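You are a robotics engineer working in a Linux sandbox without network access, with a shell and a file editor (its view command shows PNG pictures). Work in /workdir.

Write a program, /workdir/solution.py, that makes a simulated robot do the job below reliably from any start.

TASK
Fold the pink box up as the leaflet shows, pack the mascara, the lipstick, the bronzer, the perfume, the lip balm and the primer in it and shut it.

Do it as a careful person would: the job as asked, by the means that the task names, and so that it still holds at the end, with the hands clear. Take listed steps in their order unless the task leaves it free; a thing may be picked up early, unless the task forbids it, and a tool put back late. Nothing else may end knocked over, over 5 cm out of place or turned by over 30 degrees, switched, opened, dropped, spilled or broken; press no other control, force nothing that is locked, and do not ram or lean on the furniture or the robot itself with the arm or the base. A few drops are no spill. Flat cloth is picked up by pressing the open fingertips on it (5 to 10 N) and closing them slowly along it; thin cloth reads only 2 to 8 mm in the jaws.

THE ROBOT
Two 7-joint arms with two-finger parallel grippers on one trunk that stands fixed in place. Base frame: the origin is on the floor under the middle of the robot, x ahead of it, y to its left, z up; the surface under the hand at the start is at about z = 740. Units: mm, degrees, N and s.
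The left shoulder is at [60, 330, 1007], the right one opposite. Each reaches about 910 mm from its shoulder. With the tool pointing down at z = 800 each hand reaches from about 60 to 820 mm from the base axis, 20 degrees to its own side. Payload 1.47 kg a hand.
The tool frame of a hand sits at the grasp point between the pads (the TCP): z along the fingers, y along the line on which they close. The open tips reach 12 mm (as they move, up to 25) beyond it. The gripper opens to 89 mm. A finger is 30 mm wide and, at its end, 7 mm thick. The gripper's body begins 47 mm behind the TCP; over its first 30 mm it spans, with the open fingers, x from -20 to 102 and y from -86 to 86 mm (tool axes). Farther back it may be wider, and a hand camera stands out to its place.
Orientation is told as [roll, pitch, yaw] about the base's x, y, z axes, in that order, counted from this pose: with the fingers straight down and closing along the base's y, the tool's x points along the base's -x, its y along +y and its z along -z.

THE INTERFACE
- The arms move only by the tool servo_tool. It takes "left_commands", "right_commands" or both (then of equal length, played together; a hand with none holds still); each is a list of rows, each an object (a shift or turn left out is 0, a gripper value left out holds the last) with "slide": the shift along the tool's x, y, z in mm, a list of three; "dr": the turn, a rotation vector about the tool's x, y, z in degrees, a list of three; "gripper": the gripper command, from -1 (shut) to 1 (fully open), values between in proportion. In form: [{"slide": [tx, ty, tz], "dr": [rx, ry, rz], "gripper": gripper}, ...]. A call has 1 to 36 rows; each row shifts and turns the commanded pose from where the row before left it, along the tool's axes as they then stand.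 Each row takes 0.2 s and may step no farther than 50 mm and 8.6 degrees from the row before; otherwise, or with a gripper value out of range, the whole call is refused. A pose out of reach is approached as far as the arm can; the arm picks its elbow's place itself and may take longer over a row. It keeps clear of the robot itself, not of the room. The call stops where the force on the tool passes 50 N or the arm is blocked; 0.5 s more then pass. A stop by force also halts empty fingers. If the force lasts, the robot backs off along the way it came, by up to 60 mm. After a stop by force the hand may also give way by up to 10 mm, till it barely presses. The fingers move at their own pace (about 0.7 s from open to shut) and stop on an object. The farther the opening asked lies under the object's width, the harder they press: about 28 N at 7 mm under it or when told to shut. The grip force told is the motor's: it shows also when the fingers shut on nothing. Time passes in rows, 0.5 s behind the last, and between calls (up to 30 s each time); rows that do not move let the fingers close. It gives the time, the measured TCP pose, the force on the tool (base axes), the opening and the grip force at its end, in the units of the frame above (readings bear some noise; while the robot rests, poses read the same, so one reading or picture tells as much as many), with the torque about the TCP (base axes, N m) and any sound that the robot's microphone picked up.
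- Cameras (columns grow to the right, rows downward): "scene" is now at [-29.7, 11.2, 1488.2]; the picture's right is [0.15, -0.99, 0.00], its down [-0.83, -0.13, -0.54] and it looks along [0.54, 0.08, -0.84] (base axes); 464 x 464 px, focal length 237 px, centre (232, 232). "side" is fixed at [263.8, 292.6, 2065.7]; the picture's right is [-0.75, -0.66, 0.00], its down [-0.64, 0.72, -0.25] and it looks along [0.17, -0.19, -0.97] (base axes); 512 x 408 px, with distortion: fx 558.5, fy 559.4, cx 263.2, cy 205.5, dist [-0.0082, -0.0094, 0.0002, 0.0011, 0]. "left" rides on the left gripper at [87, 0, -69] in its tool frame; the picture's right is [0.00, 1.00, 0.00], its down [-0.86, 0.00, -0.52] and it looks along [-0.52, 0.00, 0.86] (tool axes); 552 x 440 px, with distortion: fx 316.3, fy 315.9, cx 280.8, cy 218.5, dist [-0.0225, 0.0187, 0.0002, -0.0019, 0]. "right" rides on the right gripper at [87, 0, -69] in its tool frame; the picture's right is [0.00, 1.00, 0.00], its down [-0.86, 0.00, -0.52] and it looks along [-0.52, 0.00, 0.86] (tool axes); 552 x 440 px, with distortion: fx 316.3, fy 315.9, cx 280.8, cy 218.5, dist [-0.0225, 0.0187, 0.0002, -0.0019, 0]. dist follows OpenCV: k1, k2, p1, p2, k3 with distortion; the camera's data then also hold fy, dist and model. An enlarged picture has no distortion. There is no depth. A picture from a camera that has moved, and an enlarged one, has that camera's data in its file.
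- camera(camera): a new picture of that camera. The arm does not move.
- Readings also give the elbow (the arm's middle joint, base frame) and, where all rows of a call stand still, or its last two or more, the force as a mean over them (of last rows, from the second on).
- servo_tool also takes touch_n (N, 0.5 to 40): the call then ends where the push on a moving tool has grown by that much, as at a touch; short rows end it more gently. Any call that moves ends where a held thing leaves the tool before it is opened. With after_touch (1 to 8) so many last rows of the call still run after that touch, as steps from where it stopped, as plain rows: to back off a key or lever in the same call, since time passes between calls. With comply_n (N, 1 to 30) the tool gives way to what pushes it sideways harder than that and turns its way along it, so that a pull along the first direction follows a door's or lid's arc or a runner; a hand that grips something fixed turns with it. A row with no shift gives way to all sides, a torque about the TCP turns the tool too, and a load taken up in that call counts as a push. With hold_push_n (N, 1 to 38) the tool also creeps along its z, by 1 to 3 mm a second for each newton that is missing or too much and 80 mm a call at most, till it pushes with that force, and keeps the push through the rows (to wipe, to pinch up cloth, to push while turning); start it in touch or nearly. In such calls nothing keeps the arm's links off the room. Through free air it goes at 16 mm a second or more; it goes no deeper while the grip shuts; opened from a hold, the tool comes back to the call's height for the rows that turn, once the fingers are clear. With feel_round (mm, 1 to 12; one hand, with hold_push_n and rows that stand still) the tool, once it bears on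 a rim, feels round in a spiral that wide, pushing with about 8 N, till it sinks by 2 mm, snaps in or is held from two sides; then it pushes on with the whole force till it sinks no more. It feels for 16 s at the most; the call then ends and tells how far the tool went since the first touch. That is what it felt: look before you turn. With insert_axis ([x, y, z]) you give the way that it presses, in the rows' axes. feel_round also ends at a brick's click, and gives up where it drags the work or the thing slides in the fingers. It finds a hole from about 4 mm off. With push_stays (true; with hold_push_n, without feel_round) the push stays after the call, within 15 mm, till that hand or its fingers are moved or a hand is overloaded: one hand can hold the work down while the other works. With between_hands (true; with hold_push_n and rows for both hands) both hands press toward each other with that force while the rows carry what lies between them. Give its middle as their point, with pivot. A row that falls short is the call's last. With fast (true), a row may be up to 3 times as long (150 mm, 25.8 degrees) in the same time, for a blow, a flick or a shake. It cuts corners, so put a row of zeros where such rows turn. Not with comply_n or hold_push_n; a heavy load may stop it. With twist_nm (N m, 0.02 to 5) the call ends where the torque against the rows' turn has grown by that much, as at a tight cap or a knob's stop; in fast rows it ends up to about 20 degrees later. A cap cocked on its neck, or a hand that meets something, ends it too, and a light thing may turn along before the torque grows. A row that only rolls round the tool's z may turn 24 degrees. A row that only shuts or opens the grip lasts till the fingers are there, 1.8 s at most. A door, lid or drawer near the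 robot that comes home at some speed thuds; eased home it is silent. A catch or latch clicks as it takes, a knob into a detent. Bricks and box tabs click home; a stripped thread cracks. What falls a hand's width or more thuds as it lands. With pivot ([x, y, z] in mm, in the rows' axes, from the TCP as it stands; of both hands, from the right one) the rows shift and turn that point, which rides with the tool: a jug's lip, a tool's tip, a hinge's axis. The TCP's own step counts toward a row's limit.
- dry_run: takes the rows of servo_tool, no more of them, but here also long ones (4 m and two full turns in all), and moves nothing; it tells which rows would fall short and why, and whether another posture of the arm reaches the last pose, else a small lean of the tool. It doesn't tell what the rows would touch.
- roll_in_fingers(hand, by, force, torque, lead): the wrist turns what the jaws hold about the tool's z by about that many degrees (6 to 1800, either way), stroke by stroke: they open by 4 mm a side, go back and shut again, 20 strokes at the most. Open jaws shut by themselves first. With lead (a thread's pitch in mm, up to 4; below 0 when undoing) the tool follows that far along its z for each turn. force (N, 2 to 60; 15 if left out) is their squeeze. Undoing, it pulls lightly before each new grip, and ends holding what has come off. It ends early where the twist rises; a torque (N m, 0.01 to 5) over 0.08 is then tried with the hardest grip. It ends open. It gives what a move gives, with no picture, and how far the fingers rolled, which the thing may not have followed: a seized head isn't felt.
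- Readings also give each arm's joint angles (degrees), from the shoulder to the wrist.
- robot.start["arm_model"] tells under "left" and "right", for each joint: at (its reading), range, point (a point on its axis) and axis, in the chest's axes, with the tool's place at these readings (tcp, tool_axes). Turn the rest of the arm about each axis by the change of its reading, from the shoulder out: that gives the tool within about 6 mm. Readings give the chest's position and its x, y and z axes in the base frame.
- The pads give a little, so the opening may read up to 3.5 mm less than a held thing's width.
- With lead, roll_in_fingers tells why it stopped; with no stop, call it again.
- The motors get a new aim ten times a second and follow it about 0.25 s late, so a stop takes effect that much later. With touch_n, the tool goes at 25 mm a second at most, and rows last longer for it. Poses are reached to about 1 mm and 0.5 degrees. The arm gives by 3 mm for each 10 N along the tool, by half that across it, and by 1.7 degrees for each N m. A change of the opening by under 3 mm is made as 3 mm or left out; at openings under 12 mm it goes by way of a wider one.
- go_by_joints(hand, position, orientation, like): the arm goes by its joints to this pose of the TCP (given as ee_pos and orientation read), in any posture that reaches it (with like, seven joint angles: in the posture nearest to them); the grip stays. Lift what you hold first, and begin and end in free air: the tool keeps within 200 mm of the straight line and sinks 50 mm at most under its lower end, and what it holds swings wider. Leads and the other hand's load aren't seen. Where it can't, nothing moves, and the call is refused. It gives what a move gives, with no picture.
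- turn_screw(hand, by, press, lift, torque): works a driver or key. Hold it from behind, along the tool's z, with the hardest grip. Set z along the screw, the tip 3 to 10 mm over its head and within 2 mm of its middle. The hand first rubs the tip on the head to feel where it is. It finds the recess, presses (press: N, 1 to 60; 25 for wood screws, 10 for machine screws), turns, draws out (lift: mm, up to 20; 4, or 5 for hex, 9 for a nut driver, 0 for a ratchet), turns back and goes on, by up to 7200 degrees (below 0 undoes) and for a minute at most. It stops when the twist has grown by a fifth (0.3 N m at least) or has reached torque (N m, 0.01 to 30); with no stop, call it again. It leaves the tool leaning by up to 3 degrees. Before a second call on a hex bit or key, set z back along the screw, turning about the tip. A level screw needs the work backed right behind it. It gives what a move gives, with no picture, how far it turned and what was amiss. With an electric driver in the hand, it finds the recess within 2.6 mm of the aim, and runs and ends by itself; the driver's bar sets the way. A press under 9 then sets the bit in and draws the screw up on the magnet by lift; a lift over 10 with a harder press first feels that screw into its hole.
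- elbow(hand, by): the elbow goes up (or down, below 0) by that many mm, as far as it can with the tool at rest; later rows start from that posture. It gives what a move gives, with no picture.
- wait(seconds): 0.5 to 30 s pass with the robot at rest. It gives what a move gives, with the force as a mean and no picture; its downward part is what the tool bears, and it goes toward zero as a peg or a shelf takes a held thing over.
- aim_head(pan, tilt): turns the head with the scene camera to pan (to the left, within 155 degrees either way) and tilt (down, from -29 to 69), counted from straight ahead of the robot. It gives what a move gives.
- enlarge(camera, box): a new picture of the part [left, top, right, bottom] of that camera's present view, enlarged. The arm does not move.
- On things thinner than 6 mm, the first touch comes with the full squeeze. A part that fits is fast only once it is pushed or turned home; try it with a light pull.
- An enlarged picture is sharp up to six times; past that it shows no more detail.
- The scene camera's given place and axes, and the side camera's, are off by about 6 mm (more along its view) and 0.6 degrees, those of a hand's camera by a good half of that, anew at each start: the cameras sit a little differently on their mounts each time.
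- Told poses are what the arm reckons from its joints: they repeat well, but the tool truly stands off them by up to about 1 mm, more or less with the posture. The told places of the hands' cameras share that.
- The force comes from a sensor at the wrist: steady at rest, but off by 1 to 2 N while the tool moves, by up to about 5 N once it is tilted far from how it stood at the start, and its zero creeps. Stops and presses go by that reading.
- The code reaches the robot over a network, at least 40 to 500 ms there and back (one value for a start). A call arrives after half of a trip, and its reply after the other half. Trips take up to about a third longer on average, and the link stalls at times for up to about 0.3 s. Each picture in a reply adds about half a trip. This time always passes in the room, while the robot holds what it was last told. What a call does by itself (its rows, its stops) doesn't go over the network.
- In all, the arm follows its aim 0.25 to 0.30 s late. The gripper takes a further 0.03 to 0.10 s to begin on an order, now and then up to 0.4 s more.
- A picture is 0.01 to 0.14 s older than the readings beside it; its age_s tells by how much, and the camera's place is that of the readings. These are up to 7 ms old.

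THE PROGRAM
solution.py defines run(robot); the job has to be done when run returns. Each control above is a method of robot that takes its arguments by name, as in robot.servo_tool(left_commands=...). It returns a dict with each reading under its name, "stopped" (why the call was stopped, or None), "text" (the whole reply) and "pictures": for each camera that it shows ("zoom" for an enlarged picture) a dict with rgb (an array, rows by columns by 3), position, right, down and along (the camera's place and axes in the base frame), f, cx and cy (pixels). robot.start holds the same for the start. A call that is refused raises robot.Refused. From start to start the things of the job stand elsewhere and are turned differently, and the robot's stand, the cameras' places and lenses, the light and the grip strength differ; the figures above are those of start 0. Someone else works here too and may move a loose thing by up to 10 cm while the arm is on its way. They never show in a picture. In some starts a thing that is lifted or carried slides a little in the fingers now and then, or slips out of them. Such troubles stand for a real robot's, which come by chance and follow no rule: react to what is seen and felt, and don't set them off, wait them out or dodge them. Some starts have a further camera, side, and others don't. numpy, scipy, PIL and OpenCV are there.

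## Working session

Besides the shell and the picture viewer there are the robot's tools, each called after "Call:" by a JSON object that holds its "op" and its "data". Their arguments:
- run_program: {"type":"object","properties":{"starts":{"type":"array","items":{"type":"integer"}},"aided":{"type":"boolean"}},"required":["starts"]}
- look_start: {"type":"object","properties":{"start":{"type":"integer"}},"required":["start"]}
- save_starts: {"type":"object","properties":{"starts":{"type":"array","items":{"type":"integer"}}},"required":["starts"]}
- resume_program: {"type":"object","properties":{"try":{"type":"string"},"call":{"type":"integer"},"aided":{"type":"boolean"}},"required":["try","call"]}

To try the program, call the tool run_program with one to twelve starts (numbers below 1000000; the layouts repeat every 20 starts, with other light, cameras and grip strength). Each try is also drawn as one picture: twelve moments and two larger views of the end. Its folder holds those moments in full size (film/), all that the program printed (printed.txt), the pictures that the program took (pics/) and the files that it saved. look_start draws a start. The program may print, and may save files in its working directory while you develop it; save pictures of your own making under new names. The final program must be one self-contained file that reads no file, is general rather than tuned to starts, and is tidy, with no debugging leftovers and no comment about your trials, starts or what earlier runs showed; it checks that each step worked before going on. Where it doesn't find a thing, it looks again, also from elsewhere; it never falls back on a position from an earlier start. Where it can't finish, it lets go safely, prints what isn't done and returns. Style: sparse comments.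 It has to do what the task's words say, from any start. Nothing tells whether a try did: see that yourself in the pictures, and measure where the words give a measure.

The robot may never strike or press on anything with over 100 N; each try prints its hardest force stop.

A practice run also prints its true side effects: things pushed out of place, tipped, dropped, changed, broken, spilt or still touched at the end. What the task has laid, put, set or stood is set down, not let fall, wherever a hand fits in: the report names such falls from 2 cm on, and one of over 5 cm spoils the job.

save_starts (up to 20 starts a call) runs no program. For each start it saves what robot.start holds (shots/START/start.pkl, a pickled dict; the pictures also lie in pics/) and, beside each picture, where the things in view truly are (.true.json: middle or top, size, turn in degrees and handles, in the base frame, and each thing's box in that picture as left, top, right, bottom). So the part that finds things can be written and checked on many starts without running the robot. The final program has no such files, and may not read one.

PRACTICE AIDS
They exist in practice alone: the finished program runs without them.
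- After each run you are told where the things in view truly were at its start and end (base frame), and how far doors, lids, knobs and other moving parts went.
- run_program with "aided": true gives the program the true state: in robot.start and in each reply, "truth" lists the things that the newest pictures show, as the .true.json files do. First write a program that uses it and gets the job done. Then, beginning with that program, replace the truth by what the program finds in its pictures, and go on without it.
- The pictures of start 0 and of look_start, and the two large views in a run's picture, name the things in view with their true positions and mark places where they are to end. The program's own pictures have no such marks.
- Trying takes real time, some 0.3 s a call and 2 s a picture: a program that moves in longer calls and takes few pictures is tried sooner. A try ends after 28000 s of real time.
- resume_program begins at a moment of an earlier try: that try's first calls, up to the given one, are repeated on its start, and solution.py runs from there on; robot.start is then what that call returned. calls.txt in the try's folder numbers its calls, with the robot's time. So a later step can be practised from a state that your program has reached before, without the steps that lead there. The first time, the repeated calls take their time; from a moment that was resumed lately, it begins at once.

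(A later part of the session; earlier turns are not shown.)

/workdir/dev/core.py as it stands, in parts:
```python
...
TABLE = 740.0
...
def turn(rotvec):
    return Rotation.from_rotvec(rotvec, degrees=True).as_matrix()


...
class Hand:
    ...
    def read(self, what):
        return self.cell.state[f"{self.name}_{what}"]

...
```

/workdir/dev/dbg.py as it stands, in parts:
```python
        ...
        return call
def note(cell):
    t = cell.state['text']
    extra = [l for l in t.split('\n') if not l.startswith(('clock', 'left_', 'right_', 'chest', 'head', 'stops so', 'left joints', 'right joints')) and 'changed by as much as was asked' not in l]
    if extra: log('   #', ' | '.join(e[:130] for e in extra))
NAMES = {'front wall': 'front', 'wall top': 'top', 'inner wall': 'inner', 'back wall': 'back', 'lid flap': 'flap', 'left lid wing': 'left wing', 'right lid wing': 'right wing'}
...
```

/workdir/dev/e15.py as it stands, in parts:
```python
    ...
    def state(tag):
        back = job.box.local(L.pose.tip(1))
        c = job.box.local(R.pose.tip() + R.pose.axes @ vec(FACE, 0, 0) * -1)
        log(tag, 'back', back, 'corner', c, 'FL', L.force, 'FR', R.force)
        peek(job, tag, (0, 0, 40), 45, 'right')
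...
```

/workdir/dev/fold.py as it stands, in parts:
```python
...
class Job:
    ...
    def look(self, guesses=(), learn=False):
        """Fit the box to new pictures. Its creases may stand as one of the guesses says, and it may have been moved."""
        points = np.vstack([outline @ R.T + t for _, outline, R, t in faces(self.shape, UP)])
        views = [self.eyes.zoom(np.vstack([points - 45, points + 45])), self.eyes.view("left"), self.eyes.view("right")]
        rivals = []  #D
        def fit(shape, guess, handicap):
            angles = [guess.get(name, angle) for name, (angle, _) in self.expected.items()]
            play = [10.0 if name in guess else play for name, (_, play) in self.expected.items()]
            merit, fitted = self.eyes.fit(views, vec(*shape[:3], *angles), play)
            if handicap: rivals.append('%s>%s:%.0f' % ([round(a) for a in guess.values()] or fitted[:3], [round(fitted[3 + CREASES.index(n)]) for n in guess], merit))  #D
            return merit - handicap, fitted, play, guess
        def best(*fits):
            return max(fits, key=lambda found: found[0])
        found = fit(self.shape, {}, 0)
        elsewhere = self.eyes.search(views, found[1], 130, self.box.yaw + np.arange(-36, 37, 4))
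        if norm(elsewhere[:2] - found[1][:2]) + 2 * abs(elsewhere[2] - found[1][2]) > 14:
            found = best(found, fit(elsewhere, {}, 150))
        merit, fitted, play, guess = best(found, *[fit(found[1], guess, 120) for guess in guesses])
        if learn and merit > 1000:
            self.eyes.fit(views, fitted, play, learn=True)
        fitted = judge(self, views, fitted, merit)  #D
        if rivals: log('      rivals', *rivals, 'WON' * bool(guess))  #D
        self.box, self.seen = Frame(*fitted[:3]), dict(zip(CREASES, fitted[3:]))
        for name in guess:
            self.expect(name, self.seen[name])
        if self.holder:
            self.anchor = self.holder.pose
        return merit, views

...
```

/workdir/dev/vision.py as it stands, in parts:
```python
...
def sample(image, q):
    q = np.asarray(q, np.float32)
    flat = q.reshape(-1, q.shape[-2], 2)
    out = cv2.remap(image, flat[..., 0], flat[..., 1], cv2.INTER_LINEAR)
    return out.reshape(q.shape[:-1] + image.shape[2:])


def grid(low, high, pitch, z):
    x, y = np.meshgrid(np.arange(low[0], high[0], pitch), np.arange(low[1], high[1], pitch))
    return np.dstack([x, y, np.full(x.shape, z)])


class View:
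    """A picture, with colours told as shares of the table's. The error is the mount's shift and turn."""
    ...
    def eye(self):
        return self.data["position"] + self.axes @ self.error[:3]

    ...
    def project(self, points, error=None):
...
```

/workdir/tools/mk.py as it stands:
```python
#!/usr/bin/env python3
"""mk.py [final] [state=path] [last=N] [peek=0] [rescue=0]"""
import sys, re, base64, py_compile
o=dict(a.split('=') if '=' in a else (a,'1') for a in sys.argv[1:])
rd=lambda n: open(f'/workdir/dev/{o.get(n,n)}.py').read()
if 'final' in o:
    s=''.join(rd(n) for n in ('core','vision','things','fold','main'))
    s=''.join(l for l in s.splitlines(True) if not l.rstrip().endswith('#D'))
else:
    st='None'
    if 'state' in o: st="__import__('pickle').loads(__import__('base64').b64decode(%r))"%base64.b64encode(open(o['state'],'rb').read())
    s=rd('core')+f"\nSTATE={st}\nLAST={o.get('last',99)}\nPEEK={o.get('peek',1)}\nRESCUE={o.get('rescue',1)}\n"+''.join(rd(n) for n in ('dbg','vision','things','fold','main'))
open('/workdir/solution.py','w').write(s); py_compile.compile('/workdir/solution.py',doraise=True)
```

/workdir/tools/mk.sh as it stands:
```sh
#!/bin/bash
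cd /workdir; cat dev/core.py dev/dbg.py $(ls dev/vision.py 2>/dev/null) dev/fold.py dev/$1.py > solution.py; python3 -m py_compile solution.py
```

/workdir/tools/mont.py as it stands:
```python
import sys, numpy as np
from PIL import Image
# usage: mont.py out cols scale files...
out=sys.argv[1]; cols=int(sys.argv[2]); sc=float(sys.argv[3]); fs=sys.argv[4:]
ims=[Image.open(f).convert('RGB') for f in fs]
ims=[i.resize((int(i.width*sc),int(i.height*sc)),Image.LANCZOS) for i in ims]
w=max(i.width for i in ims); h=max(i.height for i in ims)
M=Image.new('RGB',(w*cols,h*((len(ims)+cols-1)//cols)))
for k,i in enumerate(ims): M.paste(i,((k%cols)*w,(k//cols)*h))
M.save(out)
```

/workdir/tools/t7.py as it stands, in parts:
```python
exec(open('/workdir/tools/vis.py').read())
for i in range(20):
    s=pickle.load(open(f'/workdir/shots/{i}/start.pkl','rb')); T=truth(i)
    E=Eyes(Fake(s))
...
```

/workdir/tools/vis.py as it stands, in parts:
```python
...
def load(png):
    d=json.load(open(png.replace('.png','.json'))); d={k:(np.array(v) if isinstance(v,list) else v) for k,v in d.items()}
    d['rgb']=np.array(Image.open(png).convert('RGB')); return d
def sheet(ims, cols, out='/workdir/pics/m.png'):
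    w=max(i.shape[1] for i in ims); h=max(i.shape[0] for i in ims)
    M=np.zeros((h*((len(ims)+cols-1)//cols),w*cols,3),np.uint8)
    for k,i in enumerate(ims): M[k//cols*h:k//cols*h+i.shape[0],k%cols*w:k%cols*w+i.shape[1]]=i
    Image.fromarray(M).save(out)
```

View /workdir/runs/072_start5/film.png

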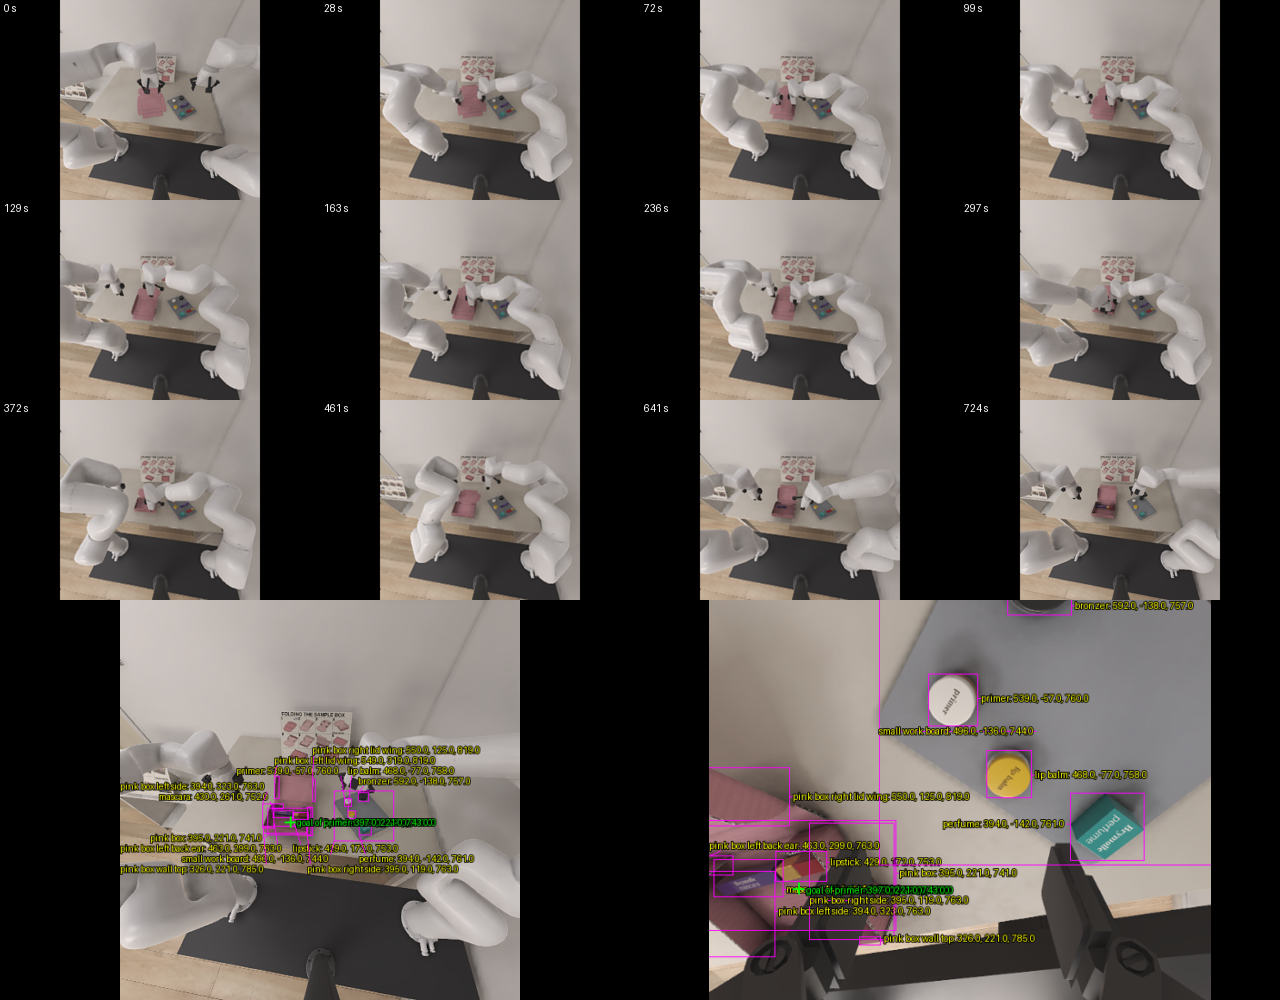

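```bash
cd /workdir && python3 - <<'E'
p='dev/dbg.py'; s=open(p).read()
s=s.replace('''def note(cell):
    t = cell.state['text']
''','''def note(cell):
    t = cell.state['text']
    with open('arms.txt', 'a') as f: print(cell.robot.n, *[x for h in ('left', 'right') for k in ('ee_pos', 'orientation', 'elbow', 'joint angles') for x in cell.state[h + '_' + k]], file=f)
''')
s=s.replace("'left joints', 'right joints'","'left joints', 'right joints', 'hardest'")
open(p,'w').write(s)
E
python3 tools/mk.py state=runs/072_start5/state17.pkl peek=0 rescue=0 last=17
python3 - <<'E'
import pickle
s=pickle.load(open('/workdir/shots/5/start.pkl','rb'))
m=s['arm_model']['right']
print(m)
E
```

```text
{'at': [28.23, -18.87, -6.73, 117.8, -2.13, 81.15, -157.46], 'range': [[-175.0, 175.0], [-116.0, 118.0], [-175.0, 175.0], [-3.0, 181.0], [-175.0, 175.0], [-95.0, 178.0], [-175.0, 175.0]], 'point': [[60.0, -330.0, 0.0], [60.0, -330.0, 0.0], [-23.5, -374.8, 277.3], [22.9, -356.9, 294.1], [348.4, -227.3, 316.7], [348.4, -227.3, 316.7], [418.5, -198.6, 219.5]], 'axis': [[0.0, 0.0, 1.0], [-0.473, 0.8811, 0.0], [-0.285, -0.153, 0.9463], [-0.372, 0.9275, 0.0379], [0.9143, 0.3732, -0.1573], [-0.3777, 0.9259, 0.0013], [-0.0037, -0.0001, -1.0]], 'slides': [False, False, False, False, False, False, False], 'tcp': [417.9, -198.6, 69.7], 'tool_axes': [[-1.0, 0.0061, 0.0037], [0.0061, 1.0, -0.0002], [-0.0037, -0.0001, -1.0]]}
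```

Call:
{"op": "resume_program", "data": {"try": "072_start5", "call": 365, "aided": true}}

```text
start 5: the program ran to its end; ended at 724 s after 30 calls; force stops 0; side effects: none; picture: runs/073_start5/film.png
truly, at the start (base frame, mm): pink box middle [494.0, 175.0, 741.0], turned -73.0 degrees; mascara middle [503.0, -167.0, 757.0], turned 124.0 degrees; pink box inside top [496.0, 175.0, 743.0], turned -73.0 degrees; lipstick middle [447.0, -220.0, 758.0], turned 124.0 degrees; bronzer middle [592.0, -138.0, 757.0], turned 124.0 degrees; perfume middle [394.0, -142.0, 761.0], turned 124.0 degrees; lip balm middle [468.0, -77.0, 758.0], turned 124.0 degrees; primer middle [539.0, -57.0, 760.0], turned 124.0 degrees; pink box inner wall middle [358.0, 132.0, 741.0], turned to 0.0 degrees (shut 90.0, open 0.0); pink box wall top middle [381.0, 139.0, 741.0], turned to -0.0 degrees (shut 90.0, open 0.0); pink box front wall middle [405.0, 147.0, 741.0], turned to -0.0 degrees (shut 90.0, open 0.0); small work board middle [496.0, -136.0, 744.0], turned 124.0 degrees; pink box right front ear middle [440.0, 29.0, 741.0], turned to -0.0 degrees (shut 90.0, open 0.0); pink box left front ear middle [366.0, 263.0, 741.0], turned to -0.0 degrees (shut 90.0, open 0.0); pink box right side middle [531.0, 57.0, 741.0], turned to 0.0 degrees (shut 90.0, open 0.0); pink box left side middle [457.0, 292.0, 741.0], turned to 0.0 degrees (shut 90.0, open 0.0)
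truly, at the end (base frame, mm): pink box middle [395.0, 221.0, 741.0], turned -90.0 degrees; mascara middle [430.0, 261.0, 752.0], turned -89.0 degrees; pink box inside top [397.0, 221.0, 743.0], turned -90.0 degrees; lipstick middle [429.0, 172.0, 753.0], turned -90.0 degrees; bronzer middle [592.0, -138.0, 757.0], turned 124.0 degrees; perfume middle [394.0, -142.0, 761.0], turned 124.0 degrees; lip balm middle [468.0, -77.0, 758.0], turned 124.0 degrees; primer middle [539.0, -57.0, 760.0], turned 124.0 degrees; small work board middle [496.0, -136.0, 744.0], turned 124.0 degrees; pink box left side middle [394.0, 323.0, 763.0], turned to 89.0 degrees (shut 90.0, open 0.0); pink box left back ear middle [463.0, 299.0, 763.0], turned to 89.2 degrees (shut 90.0, open 0.0); pink box left lid wing middle [549.0, 319.0, 819.0], turned to 90.0 degrees (shut 90.0, open 0.0); pink box left front ear middle [326.0, 295.0, 763.0], turned to 89.5 degrees (shut 90.0, open 0.0); pink box right lid wing middle [550.0, 125.0, 819.0], turned to 89.9 degrees (shut 90.0, open 0.0); pink box right side middle [395.0, 119.0, 763.0], turned to 89.9 degrees (shut 90.0, open 0.0); pink box right back ear middle [464.0, 144.0, 763.0], turned to 89.4 degrees (shut 90.0, open 0.0)
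truly, parts that move: pink box inner wall turns from 90 (shut) to 0 (open) degrees: 0 at the start, -1.5 to 111.1 on the way, 91.2 at the end; pink box wall top turns from 90 (shut) to 0 (open) degrees: -0 at the start, -0 to 87.9 on the way, 87.8 at the end; pink box front wall turns from 90 (shut) to 0 (open) degrees: -0 at the start, -0 to 90.7 on the way, 89.3 at the end; pink box right front ear turns from 90 (shut) to 0 (open) degrees: -0 at the start, -12.3 to 172 on the way, 89.5 at the end; pink box left front ear turns from 90 (shut) to 0 (open) degrees: -0 at the start, -12.5 to 172 on the way, 89.5 at the end; pink box right side turns from 90 (shut) to 0 (open) degrees: 0 at the start, 0 to 140.9 on the way, 89.9 at the end; pink box left side turns from 90 (shut) to 0 (open) degrees: 0 at the start, 0 to 141 on the way, 89 at the end; pink box back wall turns from 90 (shut) to 0 (open) degrees: -0 at the start, -0.1 to 88.5 on the way, 34.5 at the end
Not done, as the right hand met something on its way: packing the bronzer, packing the perfume, packing the lip balm, packing the primer, checking the contents, shutting the lid.
```

```bash
cd /workdir && cut -d' ' -f1,18- runs/073_start5/arms.txt | head -30; echo; cut -d' ' -f1-17 runs/073_start5/arms.txt | head -2; python3 tools/mont.py /tmp/m.png 5 0.65 shots/{0,1,2,3,4,5,6,7,8,9,10,11,12,13,14,15,16,17,18,19}/pics/000_scene.png
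```

```text
369 526.7 -78.7 862.9 0.3 13.6 -117.2 205.9 -366.0 1264.1 -31.4 23.9 59.6 122.9 -21.5 35.1 -22.2
370 526.5 -78.4 863.0 0.3 13.6 -117.1 205.9 -366.0 1264.1 -31.5 23.9 59.6 122.9 -21.6 35.1 -22.2
371 526.9 -78.7 906.7 0.3 13.6 -117.1 181.8 -361.8 1276.7 -37.2 19.2 66.3 120.7 -14.9 40.8 -26.2
372 526.9 -78.8 906.7 0.3 13.6 -117.1 181.8 -361.8 1276.7 -37.2 19.2 66.3 120.8 -14.9 40.8 -26.2
373 394.5 14.0 893.8 0.2 0.0 90.0 159.9 -303.0 1286.1 -10.8 13.1 59.1 120.9 -13.9 53.2 146.0
377 516.8 -84.9 872.1 -6.9 5.7 178.6 203.0 -371.0 1264.9 -34.8 24.4 65.3 121.6 -28.3 42.4 48.1
378 516.8 -84.8 872.1 -6.9 5.7 178.6 203.0 -371.0 1264.9 -34.9 24.4 65.4 121.7 -28.3 42.4 48.1
379 516.5 -84.6 908.0 -7.0 5.8 178.6 184.0 -368.0 1274.9 -39.5 20.6 70.9 119.9 -22.7 46.5 44.5
380 516.6 -84.9 907.7 -6.9 5.8 178.6 184.0 -368.0 1274.9 -39.5 20.6 70.8 119.9 -22.8 46.5 44.6
381 396.2 15.0 894.0 0.2 0.0 89.9 169.0 -309.8 1283.0 -14.5 15.3 63.3 120.4 -16.9 53.9 148.2
385 496.7 -67.8 875.1 -7.0 2.8 163.3 210.9 -383.0 1257.8 -37.7 28.1 72.3 121.7 -34.1 46.6 70.6
386 496.8 -67.8 875.2 -7.0 2.8 163.3 210.9 -383.0 1257.8 -37.7 28.1 72.3 121.7 -34.1 46.6 70.5
387 497.2 -69.4 906.7 -7.0 2.8 163.0 196.1 -383.0 1267.0 -41.9 25.4 77.5 120.0 -29.7 50.3 68.0
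388 496.9 -69.0 906.7 -7.0 2.8 163.1 196.1 -383.0 1267.0 -41.9 25.5 77.5 120.0 -29.7 50.4 68.0
389 395.2 14.6 893.8 0.0 0.5 90.2 175.1 -315.0 1280.9 -17.0 16.9 66.5 120.3 -19.5 54.7 149.9
393 486.3 -58.9 877.1 -6.4 2.2 156.3 214.0 -385.8 1255.0 -37.9 29.5 75.0 121.7 -36.7 48.9 81.3
394 486.4 -59.1 876.8 -6.4 2.1 156.0 215.2 -385.9 1254.9 -37.8 29.6 74.9 121.7 -36.7 48.9 81.4
395 486.4 -60.0 907.5 -6.4 2.1 156.0 200.0 -386.0 1263.0 -41.9 27.2 80.0 120.1 -32.7 52.3 79.0

369 399.5 429.2 894.3 0.3 0.1 -90.2 -5.0 472.9 1260.0 48.4 -35.6 -61.4 145.0 -36.5 59.4 102.5
370 400.0 429.3 915.0 0.4 0.0 -90.2 -13.0 474.1 1257.1 47.0 -37.1 -58.1 143.1 -35.1 63.1 102.2
```

View /tmp/m.png

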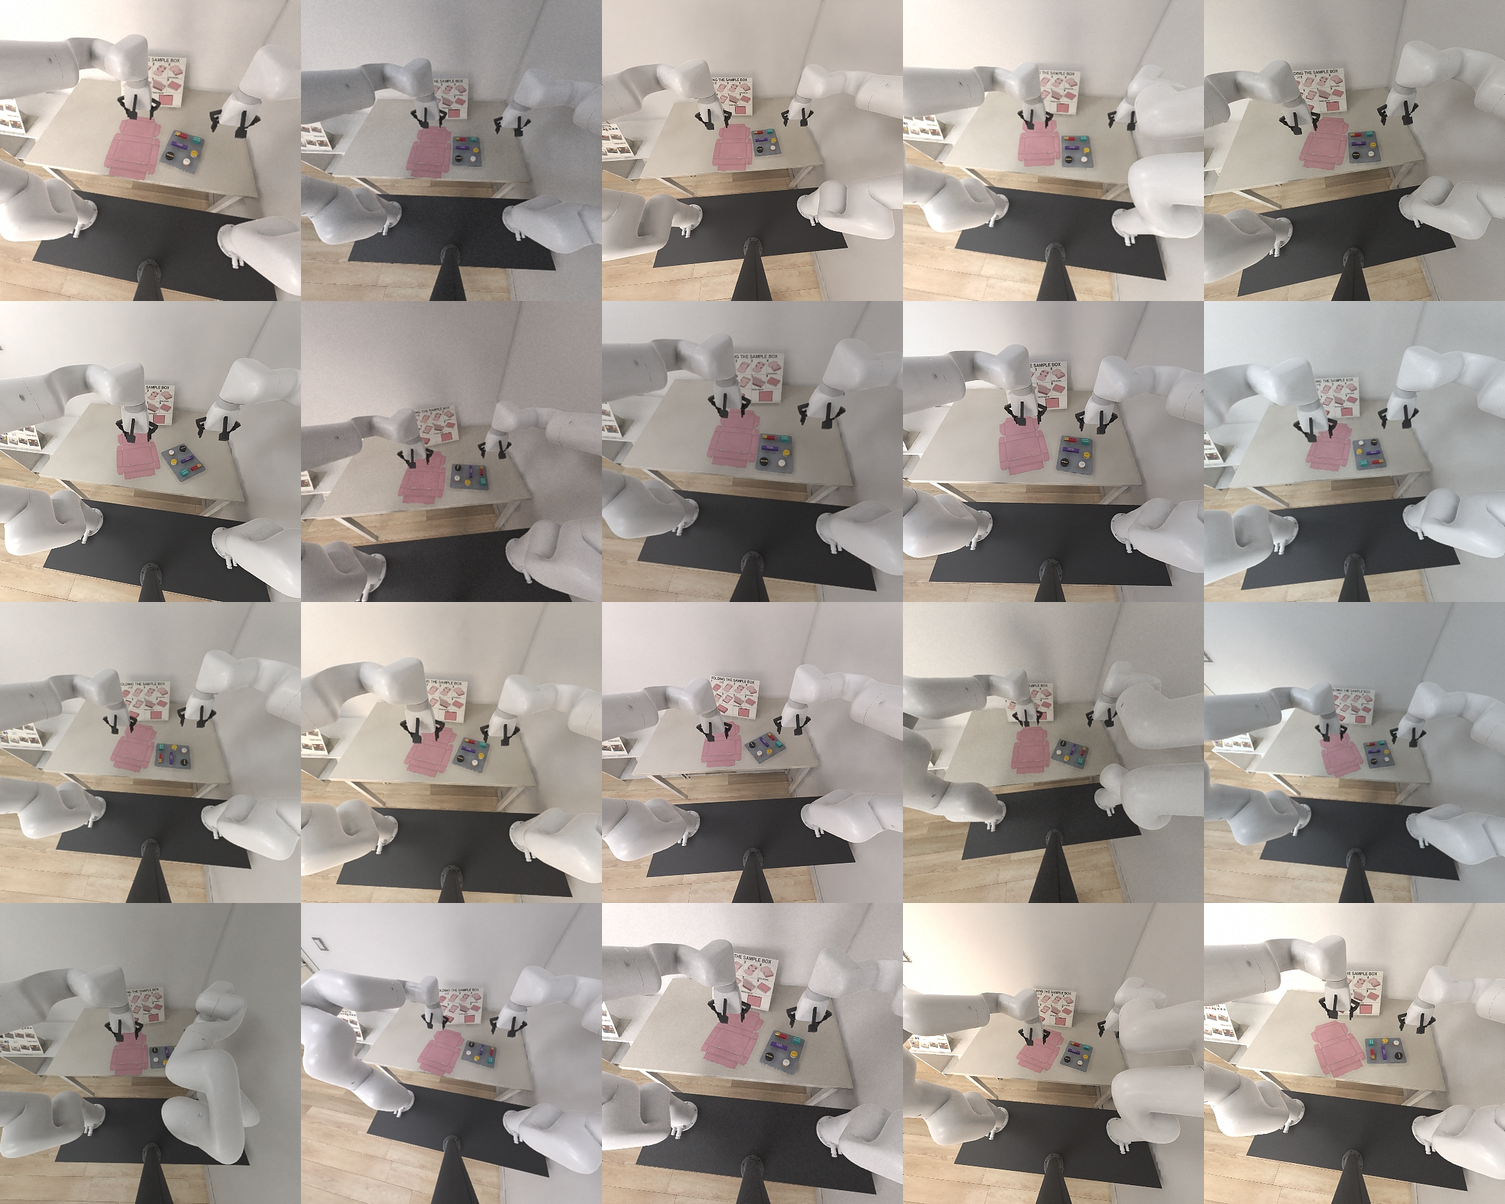

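```bash
cd /workdir && cat > tools/t13.py <<'E'
exec(open('/workdir/tools/vis.py').read())
ims=[]
for i in range(20):
    s=pickle.load(open(f'/workdir/shots/{i}/start.pkl','rb'))
    v=View('scene',s['pictures']['scene'])
    P=grid((200,-640),(1000,-340),2.5,TABLE)   # rows y, cols x
    im=sample(np.float32(s['pictures']['scene']['rgb']),v.project(P)); im=np.uint8(np.clip((im-im.mean())*2.5+128,0,255))
    for y in (-600,-550,-500,-450,-400): cv2.line(im,(0,int((y+640)/2.5)),(12,int((y+640)/2.5)),(255,0,0) if y==-500 else (0,0,255)); cv2.line(im,(305,int((y+640)/2.5)),(320,int((y+640)/2.5)),(255,0,0) if y==-500 else (0,0,255))
    cv2.putText(im,str(i),(20,15),0,.5,(0,120,0)); ims.append(im)
sheet(ims,4)
def fk(m,q):
    R=np.eye(3); t=np.zeros(3); out=[]
    for a,p,d in zip(m['axis'],m['point'],np.array(q)-m['at']):
        a,p=np.array(a),np.array(p); out.append((R@p+t+(0,0,1007),R@a))
        r=turn(a*d); t=t+R@(p-r@p); R=R@r
    return out
m=pickle.load(open('/workdir/shots/5/start.pkl','rb'))['arm_model']['right']
for r in np.loadtxt('/workdir/runs/073_start5/arms.txt'):
    J=fk(m,r[26:33]); e,a=J[3]; w,f=J[4]; k=w+f*((e-w)@f)
    print(int(r[0]),'elbow',e,'axis',a*10,'knee',k,'housing',e-110*a,'knee side',k-60*a)
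for i in range(20):
    m=pickle.load(open(f'/workdir/shots/{i}/start.pkl','rb'))['arm_model']['right']; J=fk(m,m['at']); e,a=J[3]; print(i,np.array(m['at']),e,e-110*a)
E
python3 tools/t13.py
```

```text
369 elbow [ 205.7 -365.9 1264.1] axis [-4.1  8.4  3.5] knee [ 263.7 -358.8 1314.9] housing [ 250.7 -458.6 1225.6] knee side [ 288.3 -409.4 1293.9]
370 elbow [ 205.6 -366.1 1264.1] axis [-4.1  8.4  3.5] knee [ 263.7 -359.1 1314.9] housing [ 250.5 -458.9 1225.6] knee side [ 288.2 -409.8 1293.9]
371 elbow [ 181.7 -362.  1276.7] axis [-4.5  8.4  3. ] knee [ 233.1 -355.5 1334.4] housing [ 230.8 -454.8 1243.6] knee side [ 259.8 -406.1 1316.3]
372 elbow [ 181.7 -362.  1276.7] axis [-4.5  8.4  3. ] knee [ 233.1 -355.5 1334.3] housing [ 230.8 -454.8 1243.6] knee side [ 259.9 -406.  1316.2]
373 elbow [ 159.5 -303.1 1286.2] axis [-7.2  6.6  1.9] knee [ 200.3 -276.1 1346.3] housing [ 239.2 -375.8 1264.8] knee side [ 243.8 -315.8 1334.7]
377 elbow [ 203.  -371.3 1264.7] axis [-4.4  8.2  3.8] knee [ 259.2 -365.4 1317.8] housing [ 251.5 -461.  1223.4] knee side [ 285.7 -414.4 1295.3]
378 elbow [ 202.9 -371.5 1264.8] axis [-4.4  8.2  3.8] knee [ 259.1 -365.6 1317.8] housing [ 251.4 -461.2 1223.4] knee side [ 285.6 -414.5 1295.2]
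379 elbow [ 183.5 -367.5 1275.2] axis [-4.7  8.2  3.3] knee [ 234.2 -362.  1333.6] housing [ 235.7 -457.2 1238.6] knee side [ 262.6 -410.9 1313.6]
380 elbow [ 183.6 -367.6 1275.2] axis [-4.7  8.2  3.3] knee [ 234.2 -362.1 1333.5] housing [ 235.6 -457.4 1238.6] knee side [ 262.6 -411.1 1313.6]
381 elbow [ 168.7 -309.7 1283.4] axis [-7.2  6.5  2.4] knee [ 211.  -284.4 1343.2] housing [ 248.1 -381.2 1257.4] knee side [ 254.3 -323.5 1329. ]
385 elbow [ 210.9 -383.4 1257.9] axis [-4.8  7.5  4.5] knee [ 267.9 -378.4 1310.2] housing [ 263.6 -466.4 1208.5] knee side [ 296.7 -423.7 1283.3]
386 elbow [ 210.9 -383.4 1257.9] axis [-4.8  7.5  4.5] knee [ 267.9 -378.4 1310.2] housing [ 263.6 -466.4 1208.5] knee side [ 296.7 -423.7 1283.3]
387 elbow [ 195.4 -382.7 1266.8] axis [-5.1  7.5  4.2] knee [ 247.8 -378.8 1323.8] housing [ 251.8 -465.2 1220.7] knee side [ 278.5 -423.8 1298.6]
388 elbow [ 195.8 -383.  1266.5] axis [-5.1  7.5  4.2] knee [ 248.2 -379.2 1323.5] housing [ 252.  -465.4 1220.3] knee side [ 278.9 -424.1 1298.2]
389 elbow [ 174.7 -314.7 1281.2] axis [-7.2  6.4  2.7] knee [ 218.1 -290.5 1340.7] housing [ 254.2 -384.9 1251.9] knee side [ 261.5 -328.8 1324.7]
393 elbow [ 214.4 -385.9 1255.3] axis [-5.   7.2  4.8] knee [ 271.4 -380.5 1307.4] housing [ 269.8 -465.2 1203. ] knee side [ 301.7 -423.7 1278.9]
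394 elbow [ 214.8 -386.  1255. ] axis [-5.   7.2  4.8] knee [ 272.  -380.5 1307. ] housing [ 270.3 -465.2 1202.5] knee side [ 302.2 -423.7 1278.4]
395 elbow [ 200.3 -386.4 1263.4] axis [-5.4  7.1  4.5] knee [ 253.1 -382.4 1319.9] housing [ 259.2 -465.  1213.9] knee side [ 285.3 -425.2 1292.9]
0 [  20.2  -22.4   -2.2  127.3   -0.9   75.1 -161.7] [   1.3 -353.7 1297.9] [  35.6 -458.2 1296.3]
1 [  19.6  -19.8   -9.2  129.3   -3.4   70.3 -168.1] [  15.2 -354.9 1300.2] [  36.  -462.7 1294.2]
2 [  61.   -20.3  -47.7  123.5  -15.7   71.2 -159.7] [  60.7 -408.7 1294.1] [  88.4 -511.4 1265.9]
3 [-77.1 -30.7  72.5 121.3  31.   71.6 162. ] [  78.4 -186.  1266.9] [  66.3 -281.3 1320.5]
4 [  35.3  -31.8  -18.   129.    -9.4   81.8 -158.7] [ -22.1 -408.1 1282.3] [  14.9 -510.1 1264.4]
5 [  28.2  -18.9   -6.7  117.8   -2.1   81.2 -157.5] [  22.9 -356.9 1301.1] [  63.8 -458.9 1296.9]
6 [  46.8  -16.6  -34.6  125.7  -10.    68.5 -163. ] [  52.6 -381.4 1300.1] [  77.7 -487.  1282.2]
7 [  27.1  -20.2   -6.8  127.1   -2.4   73.  -158.6] [  16.1 -359.4 1299.9] [  55.  -462.2 1295.4]
8 [  41.8  -15.   -17.1  126.2   -4.5   68.2 -153. ] [  49.9 -359.8 1303. ] [  96.7 -459.  1294.6]
9 [  49.7  -26.3  -25.5  120.6  -11.1   83.6 -152.2] [  20.7 -411.2 1290.7] [  68.9 -507.8 1269.7]
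10 [  45.7  -15.   -19.   114.1   -4.9   80.2 -151.9] [  52.6 -362.  1302.9] [ 102.9 -459.4 1293.6]
11 [  33.9  -17.6  -11.4  127.2   -3.7   70.1 -155.8] [  32.8 -360.8 1301.8] [  75.8 -461.8 1295.2]
12 [  20.6  -20.5   -1.3  125.5   -0.4   75.  -160.6] [  10.3 -350.  1299.8] [  46.7 -453.8 1298.9]
13 [-49.3 -33.1  41.9 128.6  21.9  78.1 163. ] [   3.5 -210.5 1273.7] [ -18.5 -310.5 1313.8]
14 [  20.3  -21.5   -1.9  127.1   -0.7   74.4 -161.2] [   5.5 -352.  1298.8] [  40.6 -456.3 1297.5]
15 [-70.  -62.9  53.3 127.5  46.2  98.3 149.8] [  15.3  -84.  1168.5] [ -32.8 -144.2 1247. ]
16 [  43.6  -15.8  -17.6  117.    -4.9   78.2 -152.5] [  48.  -363.4 1302.5] [  97.1 -461.4 1293.4]
17 [  49.9  -14.4  -23.7  125.2   -6.2   68.2 -150.9] [  59.1 -363.9 1302.7] [ 108.5 -461.6 1291.7]
18 [-76.6 -33.2  68.7 114.6  31.2  80.3 162.7] [  74.2 -178.1 1262.6] [  55.2 -270.8 1318.7]
19 [  48.9   -7.7  -33.4  121.8   -4.6   64.7 -162.2] [  84.6 -345.7 1303.2] [ 114.4 -451.3 1295.1]
```

View /workdir/pics/m.png

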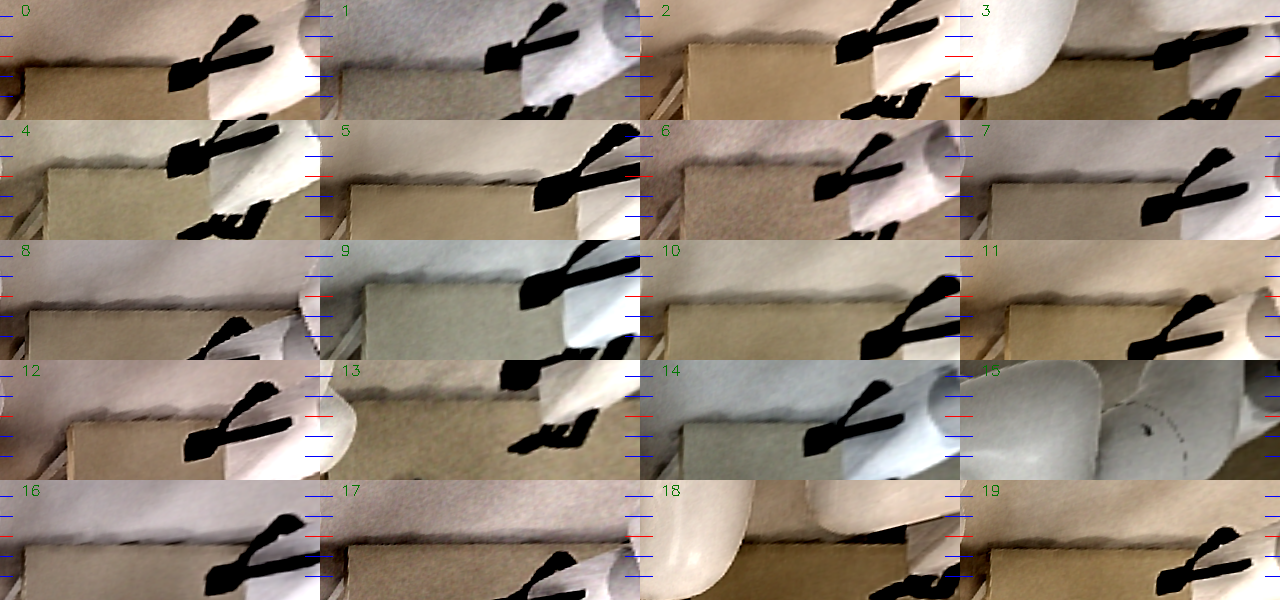

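```bash
cd /workdir && for s in 2 4 6; do echo == $s; grep -B7 -A14 "not in the fingers" runs/072_start$s/log.txt | grep -v "hardest press" | cut -c1-170; done; grep -h "placed" runs/072_start*/log.txt | tr -s ' ' | tr '\n' ';'
```

```text
== 2
  LOOK n=576 [395.4 220.1  -0.4] moved [ 0.   0.2 -0. ] err [ 0.4  0.1 -0.1] L1530 stray [0, 0, 0] flap=46/? Lwing=101/?
    perfume held [ 0. -1.] 0.61 [379. 205.   0.] err [ 0. -0.  0.]
    down r [-16.  -12.7  10.2] F [0.1 0.6 0.8] w 42.0
    perfume spot 30 0.78 [379.3 204.8   0. ] err [ 0.3 -2.2  0. ]
    placed [-16.  -15.5] [-18 -15]
STEP 19 packing the lip balm n=582 t=999
    lip balm spot 30 0.88 [ 538.  -214.2    0. ] err [ 1.  -0.2  0. ]
FAILED the lip balm is not in the fingers n=587
  LOOK n=596 [395.9 220.6  -0.4] moved [0.5 0.5 0. ] err [ 0.9 -0.4 -0.4] L2112 stray [0, 0, 0] flap=46/? Lwing=101/100
    lip balm spot 220 0.87 [ 601.5 -189.2    0. ] err [1.5 0.8 0. ]
    primer spot 220 0.86 [ 467.5 -193.2    0. ] err [1.5 0.8 0. ]
   # the right forearm leant on something, up to 21 N | stopped in row 9 (right hand): the arm was blocked (forearm on something outside); the commanded pose is now the m
FAILED the right hand met something on its way n=599
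  LOOK n=607 [395.8 220.6  -0.4] moved [-0.1  0.   0. ] err [ 0.8 -0.4 -0.4] L2142 stray [0, 0, 0] flap=46/? Lwing=101/100
   # the right forearm leant on something, up to 20 N | stopped in row 16 (right hand): the arm was blocked (forearm on something outside); the commanded pose is now the 
FAILED the right hand met something on its way n=608
  LOOK n=616 [395.9 220.5  -0.4] moved [ 0.  -0.1 -0. ] err [ 0.9 -0.5 -0.4] L2142 stray [0, 0, 0] flap=46/? Lwing=101/100
FAILED the right hand met something on its way n=617
== 4
  LOOK n=387 [412.7 218.2   0.2] moved [-0.  0. -0.] err [ 0.7  0.2 -0.5] L1530 stray [0, 0, 0] flap=48/?
    bronzer held [0. 0.] 0.68 [394.2 153.6   0. ] err [0.2 0.6 0. ]
    down r [-18.5 -63.8  10.3] F [ 0.1 -0.   0.7] w 48.0
    bronzer spot 30 0.79 [394.4 153.1   0. ] err [-0.6 -0.9  0. ]
    placed [-18.5 -65. ] [-19 -64]
STEP 18 packing the perfume n=393 t=850
    perfume spot 30 0.85 [ 563.5 -224.8   84. ] err [-1.5 -0.8 -1. ]
FAILED the perfume is not in the fingers n=398
  LOOK n=406 [412.7 218.1   0.2] moved [ 0.  -0.1 -0. ] err [ 0.7  0.1 -0.8] L2004 stray [0, 0, 0] flap=47/? Rwing=87/97
    perfume spot 220 0.86 [ 539.5 -133.2   82. ] err [-1.5 -0.2  0. ]
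    lip balm spot 220 0.86 [ 465.5 -226.2    0. ] err [-0.5  0.8  0. ]
    primer spot 220 0.86 [ 397.  -195.2    0. ] err [-1.   0.8  0. ]
    perfume spot 30 0.85 [ 539.5 -133.2   82. ] err [-1.5 -0.2  0. ]
perfume grip 42.0 23.0
  LOOK n=417 [412.7 218.3   0.2] moved [ 0.   0.3 -0. ] err [ 0.7  0.3 -0.6] L1530 stray [0, 0, 0] flap=47/?
    perfume held [1.  1.5] 0.61 [396.2 205.6   0. ] err [0.2 0.6 0. ]
    down r [-17.7 -15.3  10.2] F [0.2 0.2 0.5] w 42.0
    perfume spot 30 0.77 [395.3 202.3  -2. ] err [ 0.3 -1.7 -2. ]
    placed [-17.5 -16. ] [-18 -15]
STEP 19 packing the lip balm n=423 t=916
    lip balm spot 30 0.88 [ 466.  -226.8    0. ] err [0.  0.2 0. ]
lip balm grip 36.1 27.5
== 6
  LOOK n=350 [408.6 220.   -0.2] moved [ 0.2  0.2 -0.2] err [ 0.6 -0.  -0.2] L1522 stray [0, 0, 9] flap=46/?
    lipstick held [-1.  1.] 0.53 [442.6 170.4  88. ] err [-1.4  0.4 -2. ]
    down r [ 34.5 -51.2  10. ] F [ 0.  -0.2  1. ] w 20.0
    lipstick spot 30 0.84 [442.9 168.4  90. ] err [-1.1 -0.6  0. ]
    placed [ 34.5 -51.5] [ 36 -50]
STEP 17 packing the bronzer n=356 t=632
    bronzer spot 30 0.69 [ 580.2 -109.8    0. ] err [ 1.2 -0.8  0. ]
FAILED the bronzer is not in the fingers n=361
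  LOOK n=369 [408.8 220.3  -0.2] moved [0.2 0.3 0. ] err [ 0.8 -0.7 -0.2] L2058 stray [0, 0, 0] flap=46/?
    bronzer spot 220 0.70 [ 549.2 -196.2    0. ] err [ 2.2 -1.2  0. ]
    perfume spot 220 0.87 [ 444.2 -254.8  170. ] err [ 0.2 -0.8  0. ]
    lip balm spot 220 0.84 [ 450.2 -155.8    0. ] err [1.2 0.2 0. ]
    primer spot 220 0.84 [483.8 -89.2   0. ] err [-1.2  1.8  0. ]
    bronzer spot 30 0.74 [ 548.8 -195.8    0. ] err [ 1.8 -0.8  0. ]
bronzer grip 48.1 28.1
  LOOK n=381 [408.6 219.9  -0.2] moved [-0.2 -0.3 -0.1] err [ 0.6 -1.1 -0.2] L1434 stray [0, 0, 0] flap=46/?
    bronzer held [ 0.5 -1. ] 0.70 [389.4 156.2   0. ] err [-0.6 -0.8  0. ]
    down r [-18.2 -62.4   9.7] F [-0.3  0.9  0.1] w 48.1
    bronzer spot 30 0.75 [389.8 157.    0. ] err [-1.2 -1.   0. ]
    placed [-18.5 -63. ] [-19 -64]
STEP 18 packing the perfume n=387 t=689
   # the right forearm leant on something, up to 46 N | stopped in row 7 (right hand): the arm was blocked (forearm on something outside); the commanded pose is now the m
 placed [37. 37.5] [36 40]; placed [ 37.5 -53.5] [ 36 -53]; placed [-20. -65.] [-18 -64]; placed [-16. -15.5] [-18 -15]; placed [38. 38.] [36 40]; placed [ 36. -52.5] [ 36 -51]; placed [-18.5 -65. ] [-19 -64]; placed [-17.5 -16. ] [-18 -15]; placed [-17. 27.5] [-18 28]; placed [-18.5 69.5] [-18 71]; placed [34.5 38. ] [36 40]; placed [ 34. -51.] [ 36 -51]; placed [36.5 40. ] [36 40]; placed [ 34.5 -51.5] [ 36 -50]; placed [-18.5 -63. ] [-19 -64]; placed [-17. -17.5] [-18 -15]; placed [-17. 28.] [-18 28]; placed [-17.5 70. ] [-18 71]; placed [37. 37.] [36 40]; placed [ 37.5 -55. ] [ 36 -52]; placed [-18. -67.] [-18 -64]; placed [-16.5 -17.5] [-18 -15]; placed [-18.5 25.5] [-18 28]; placed [-19. 70.] [-18 71]; placed [36. 39.5] [36 40]; placed [ 36. -51.5] [ 36 -50];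 placed [-20.5 -64. ] [-19 -64]; placed [-19. -17.] [-18 -15]; placed [-18.5 26.5] [-18 28]; placed [-18. 70.5] [-18 71];
```

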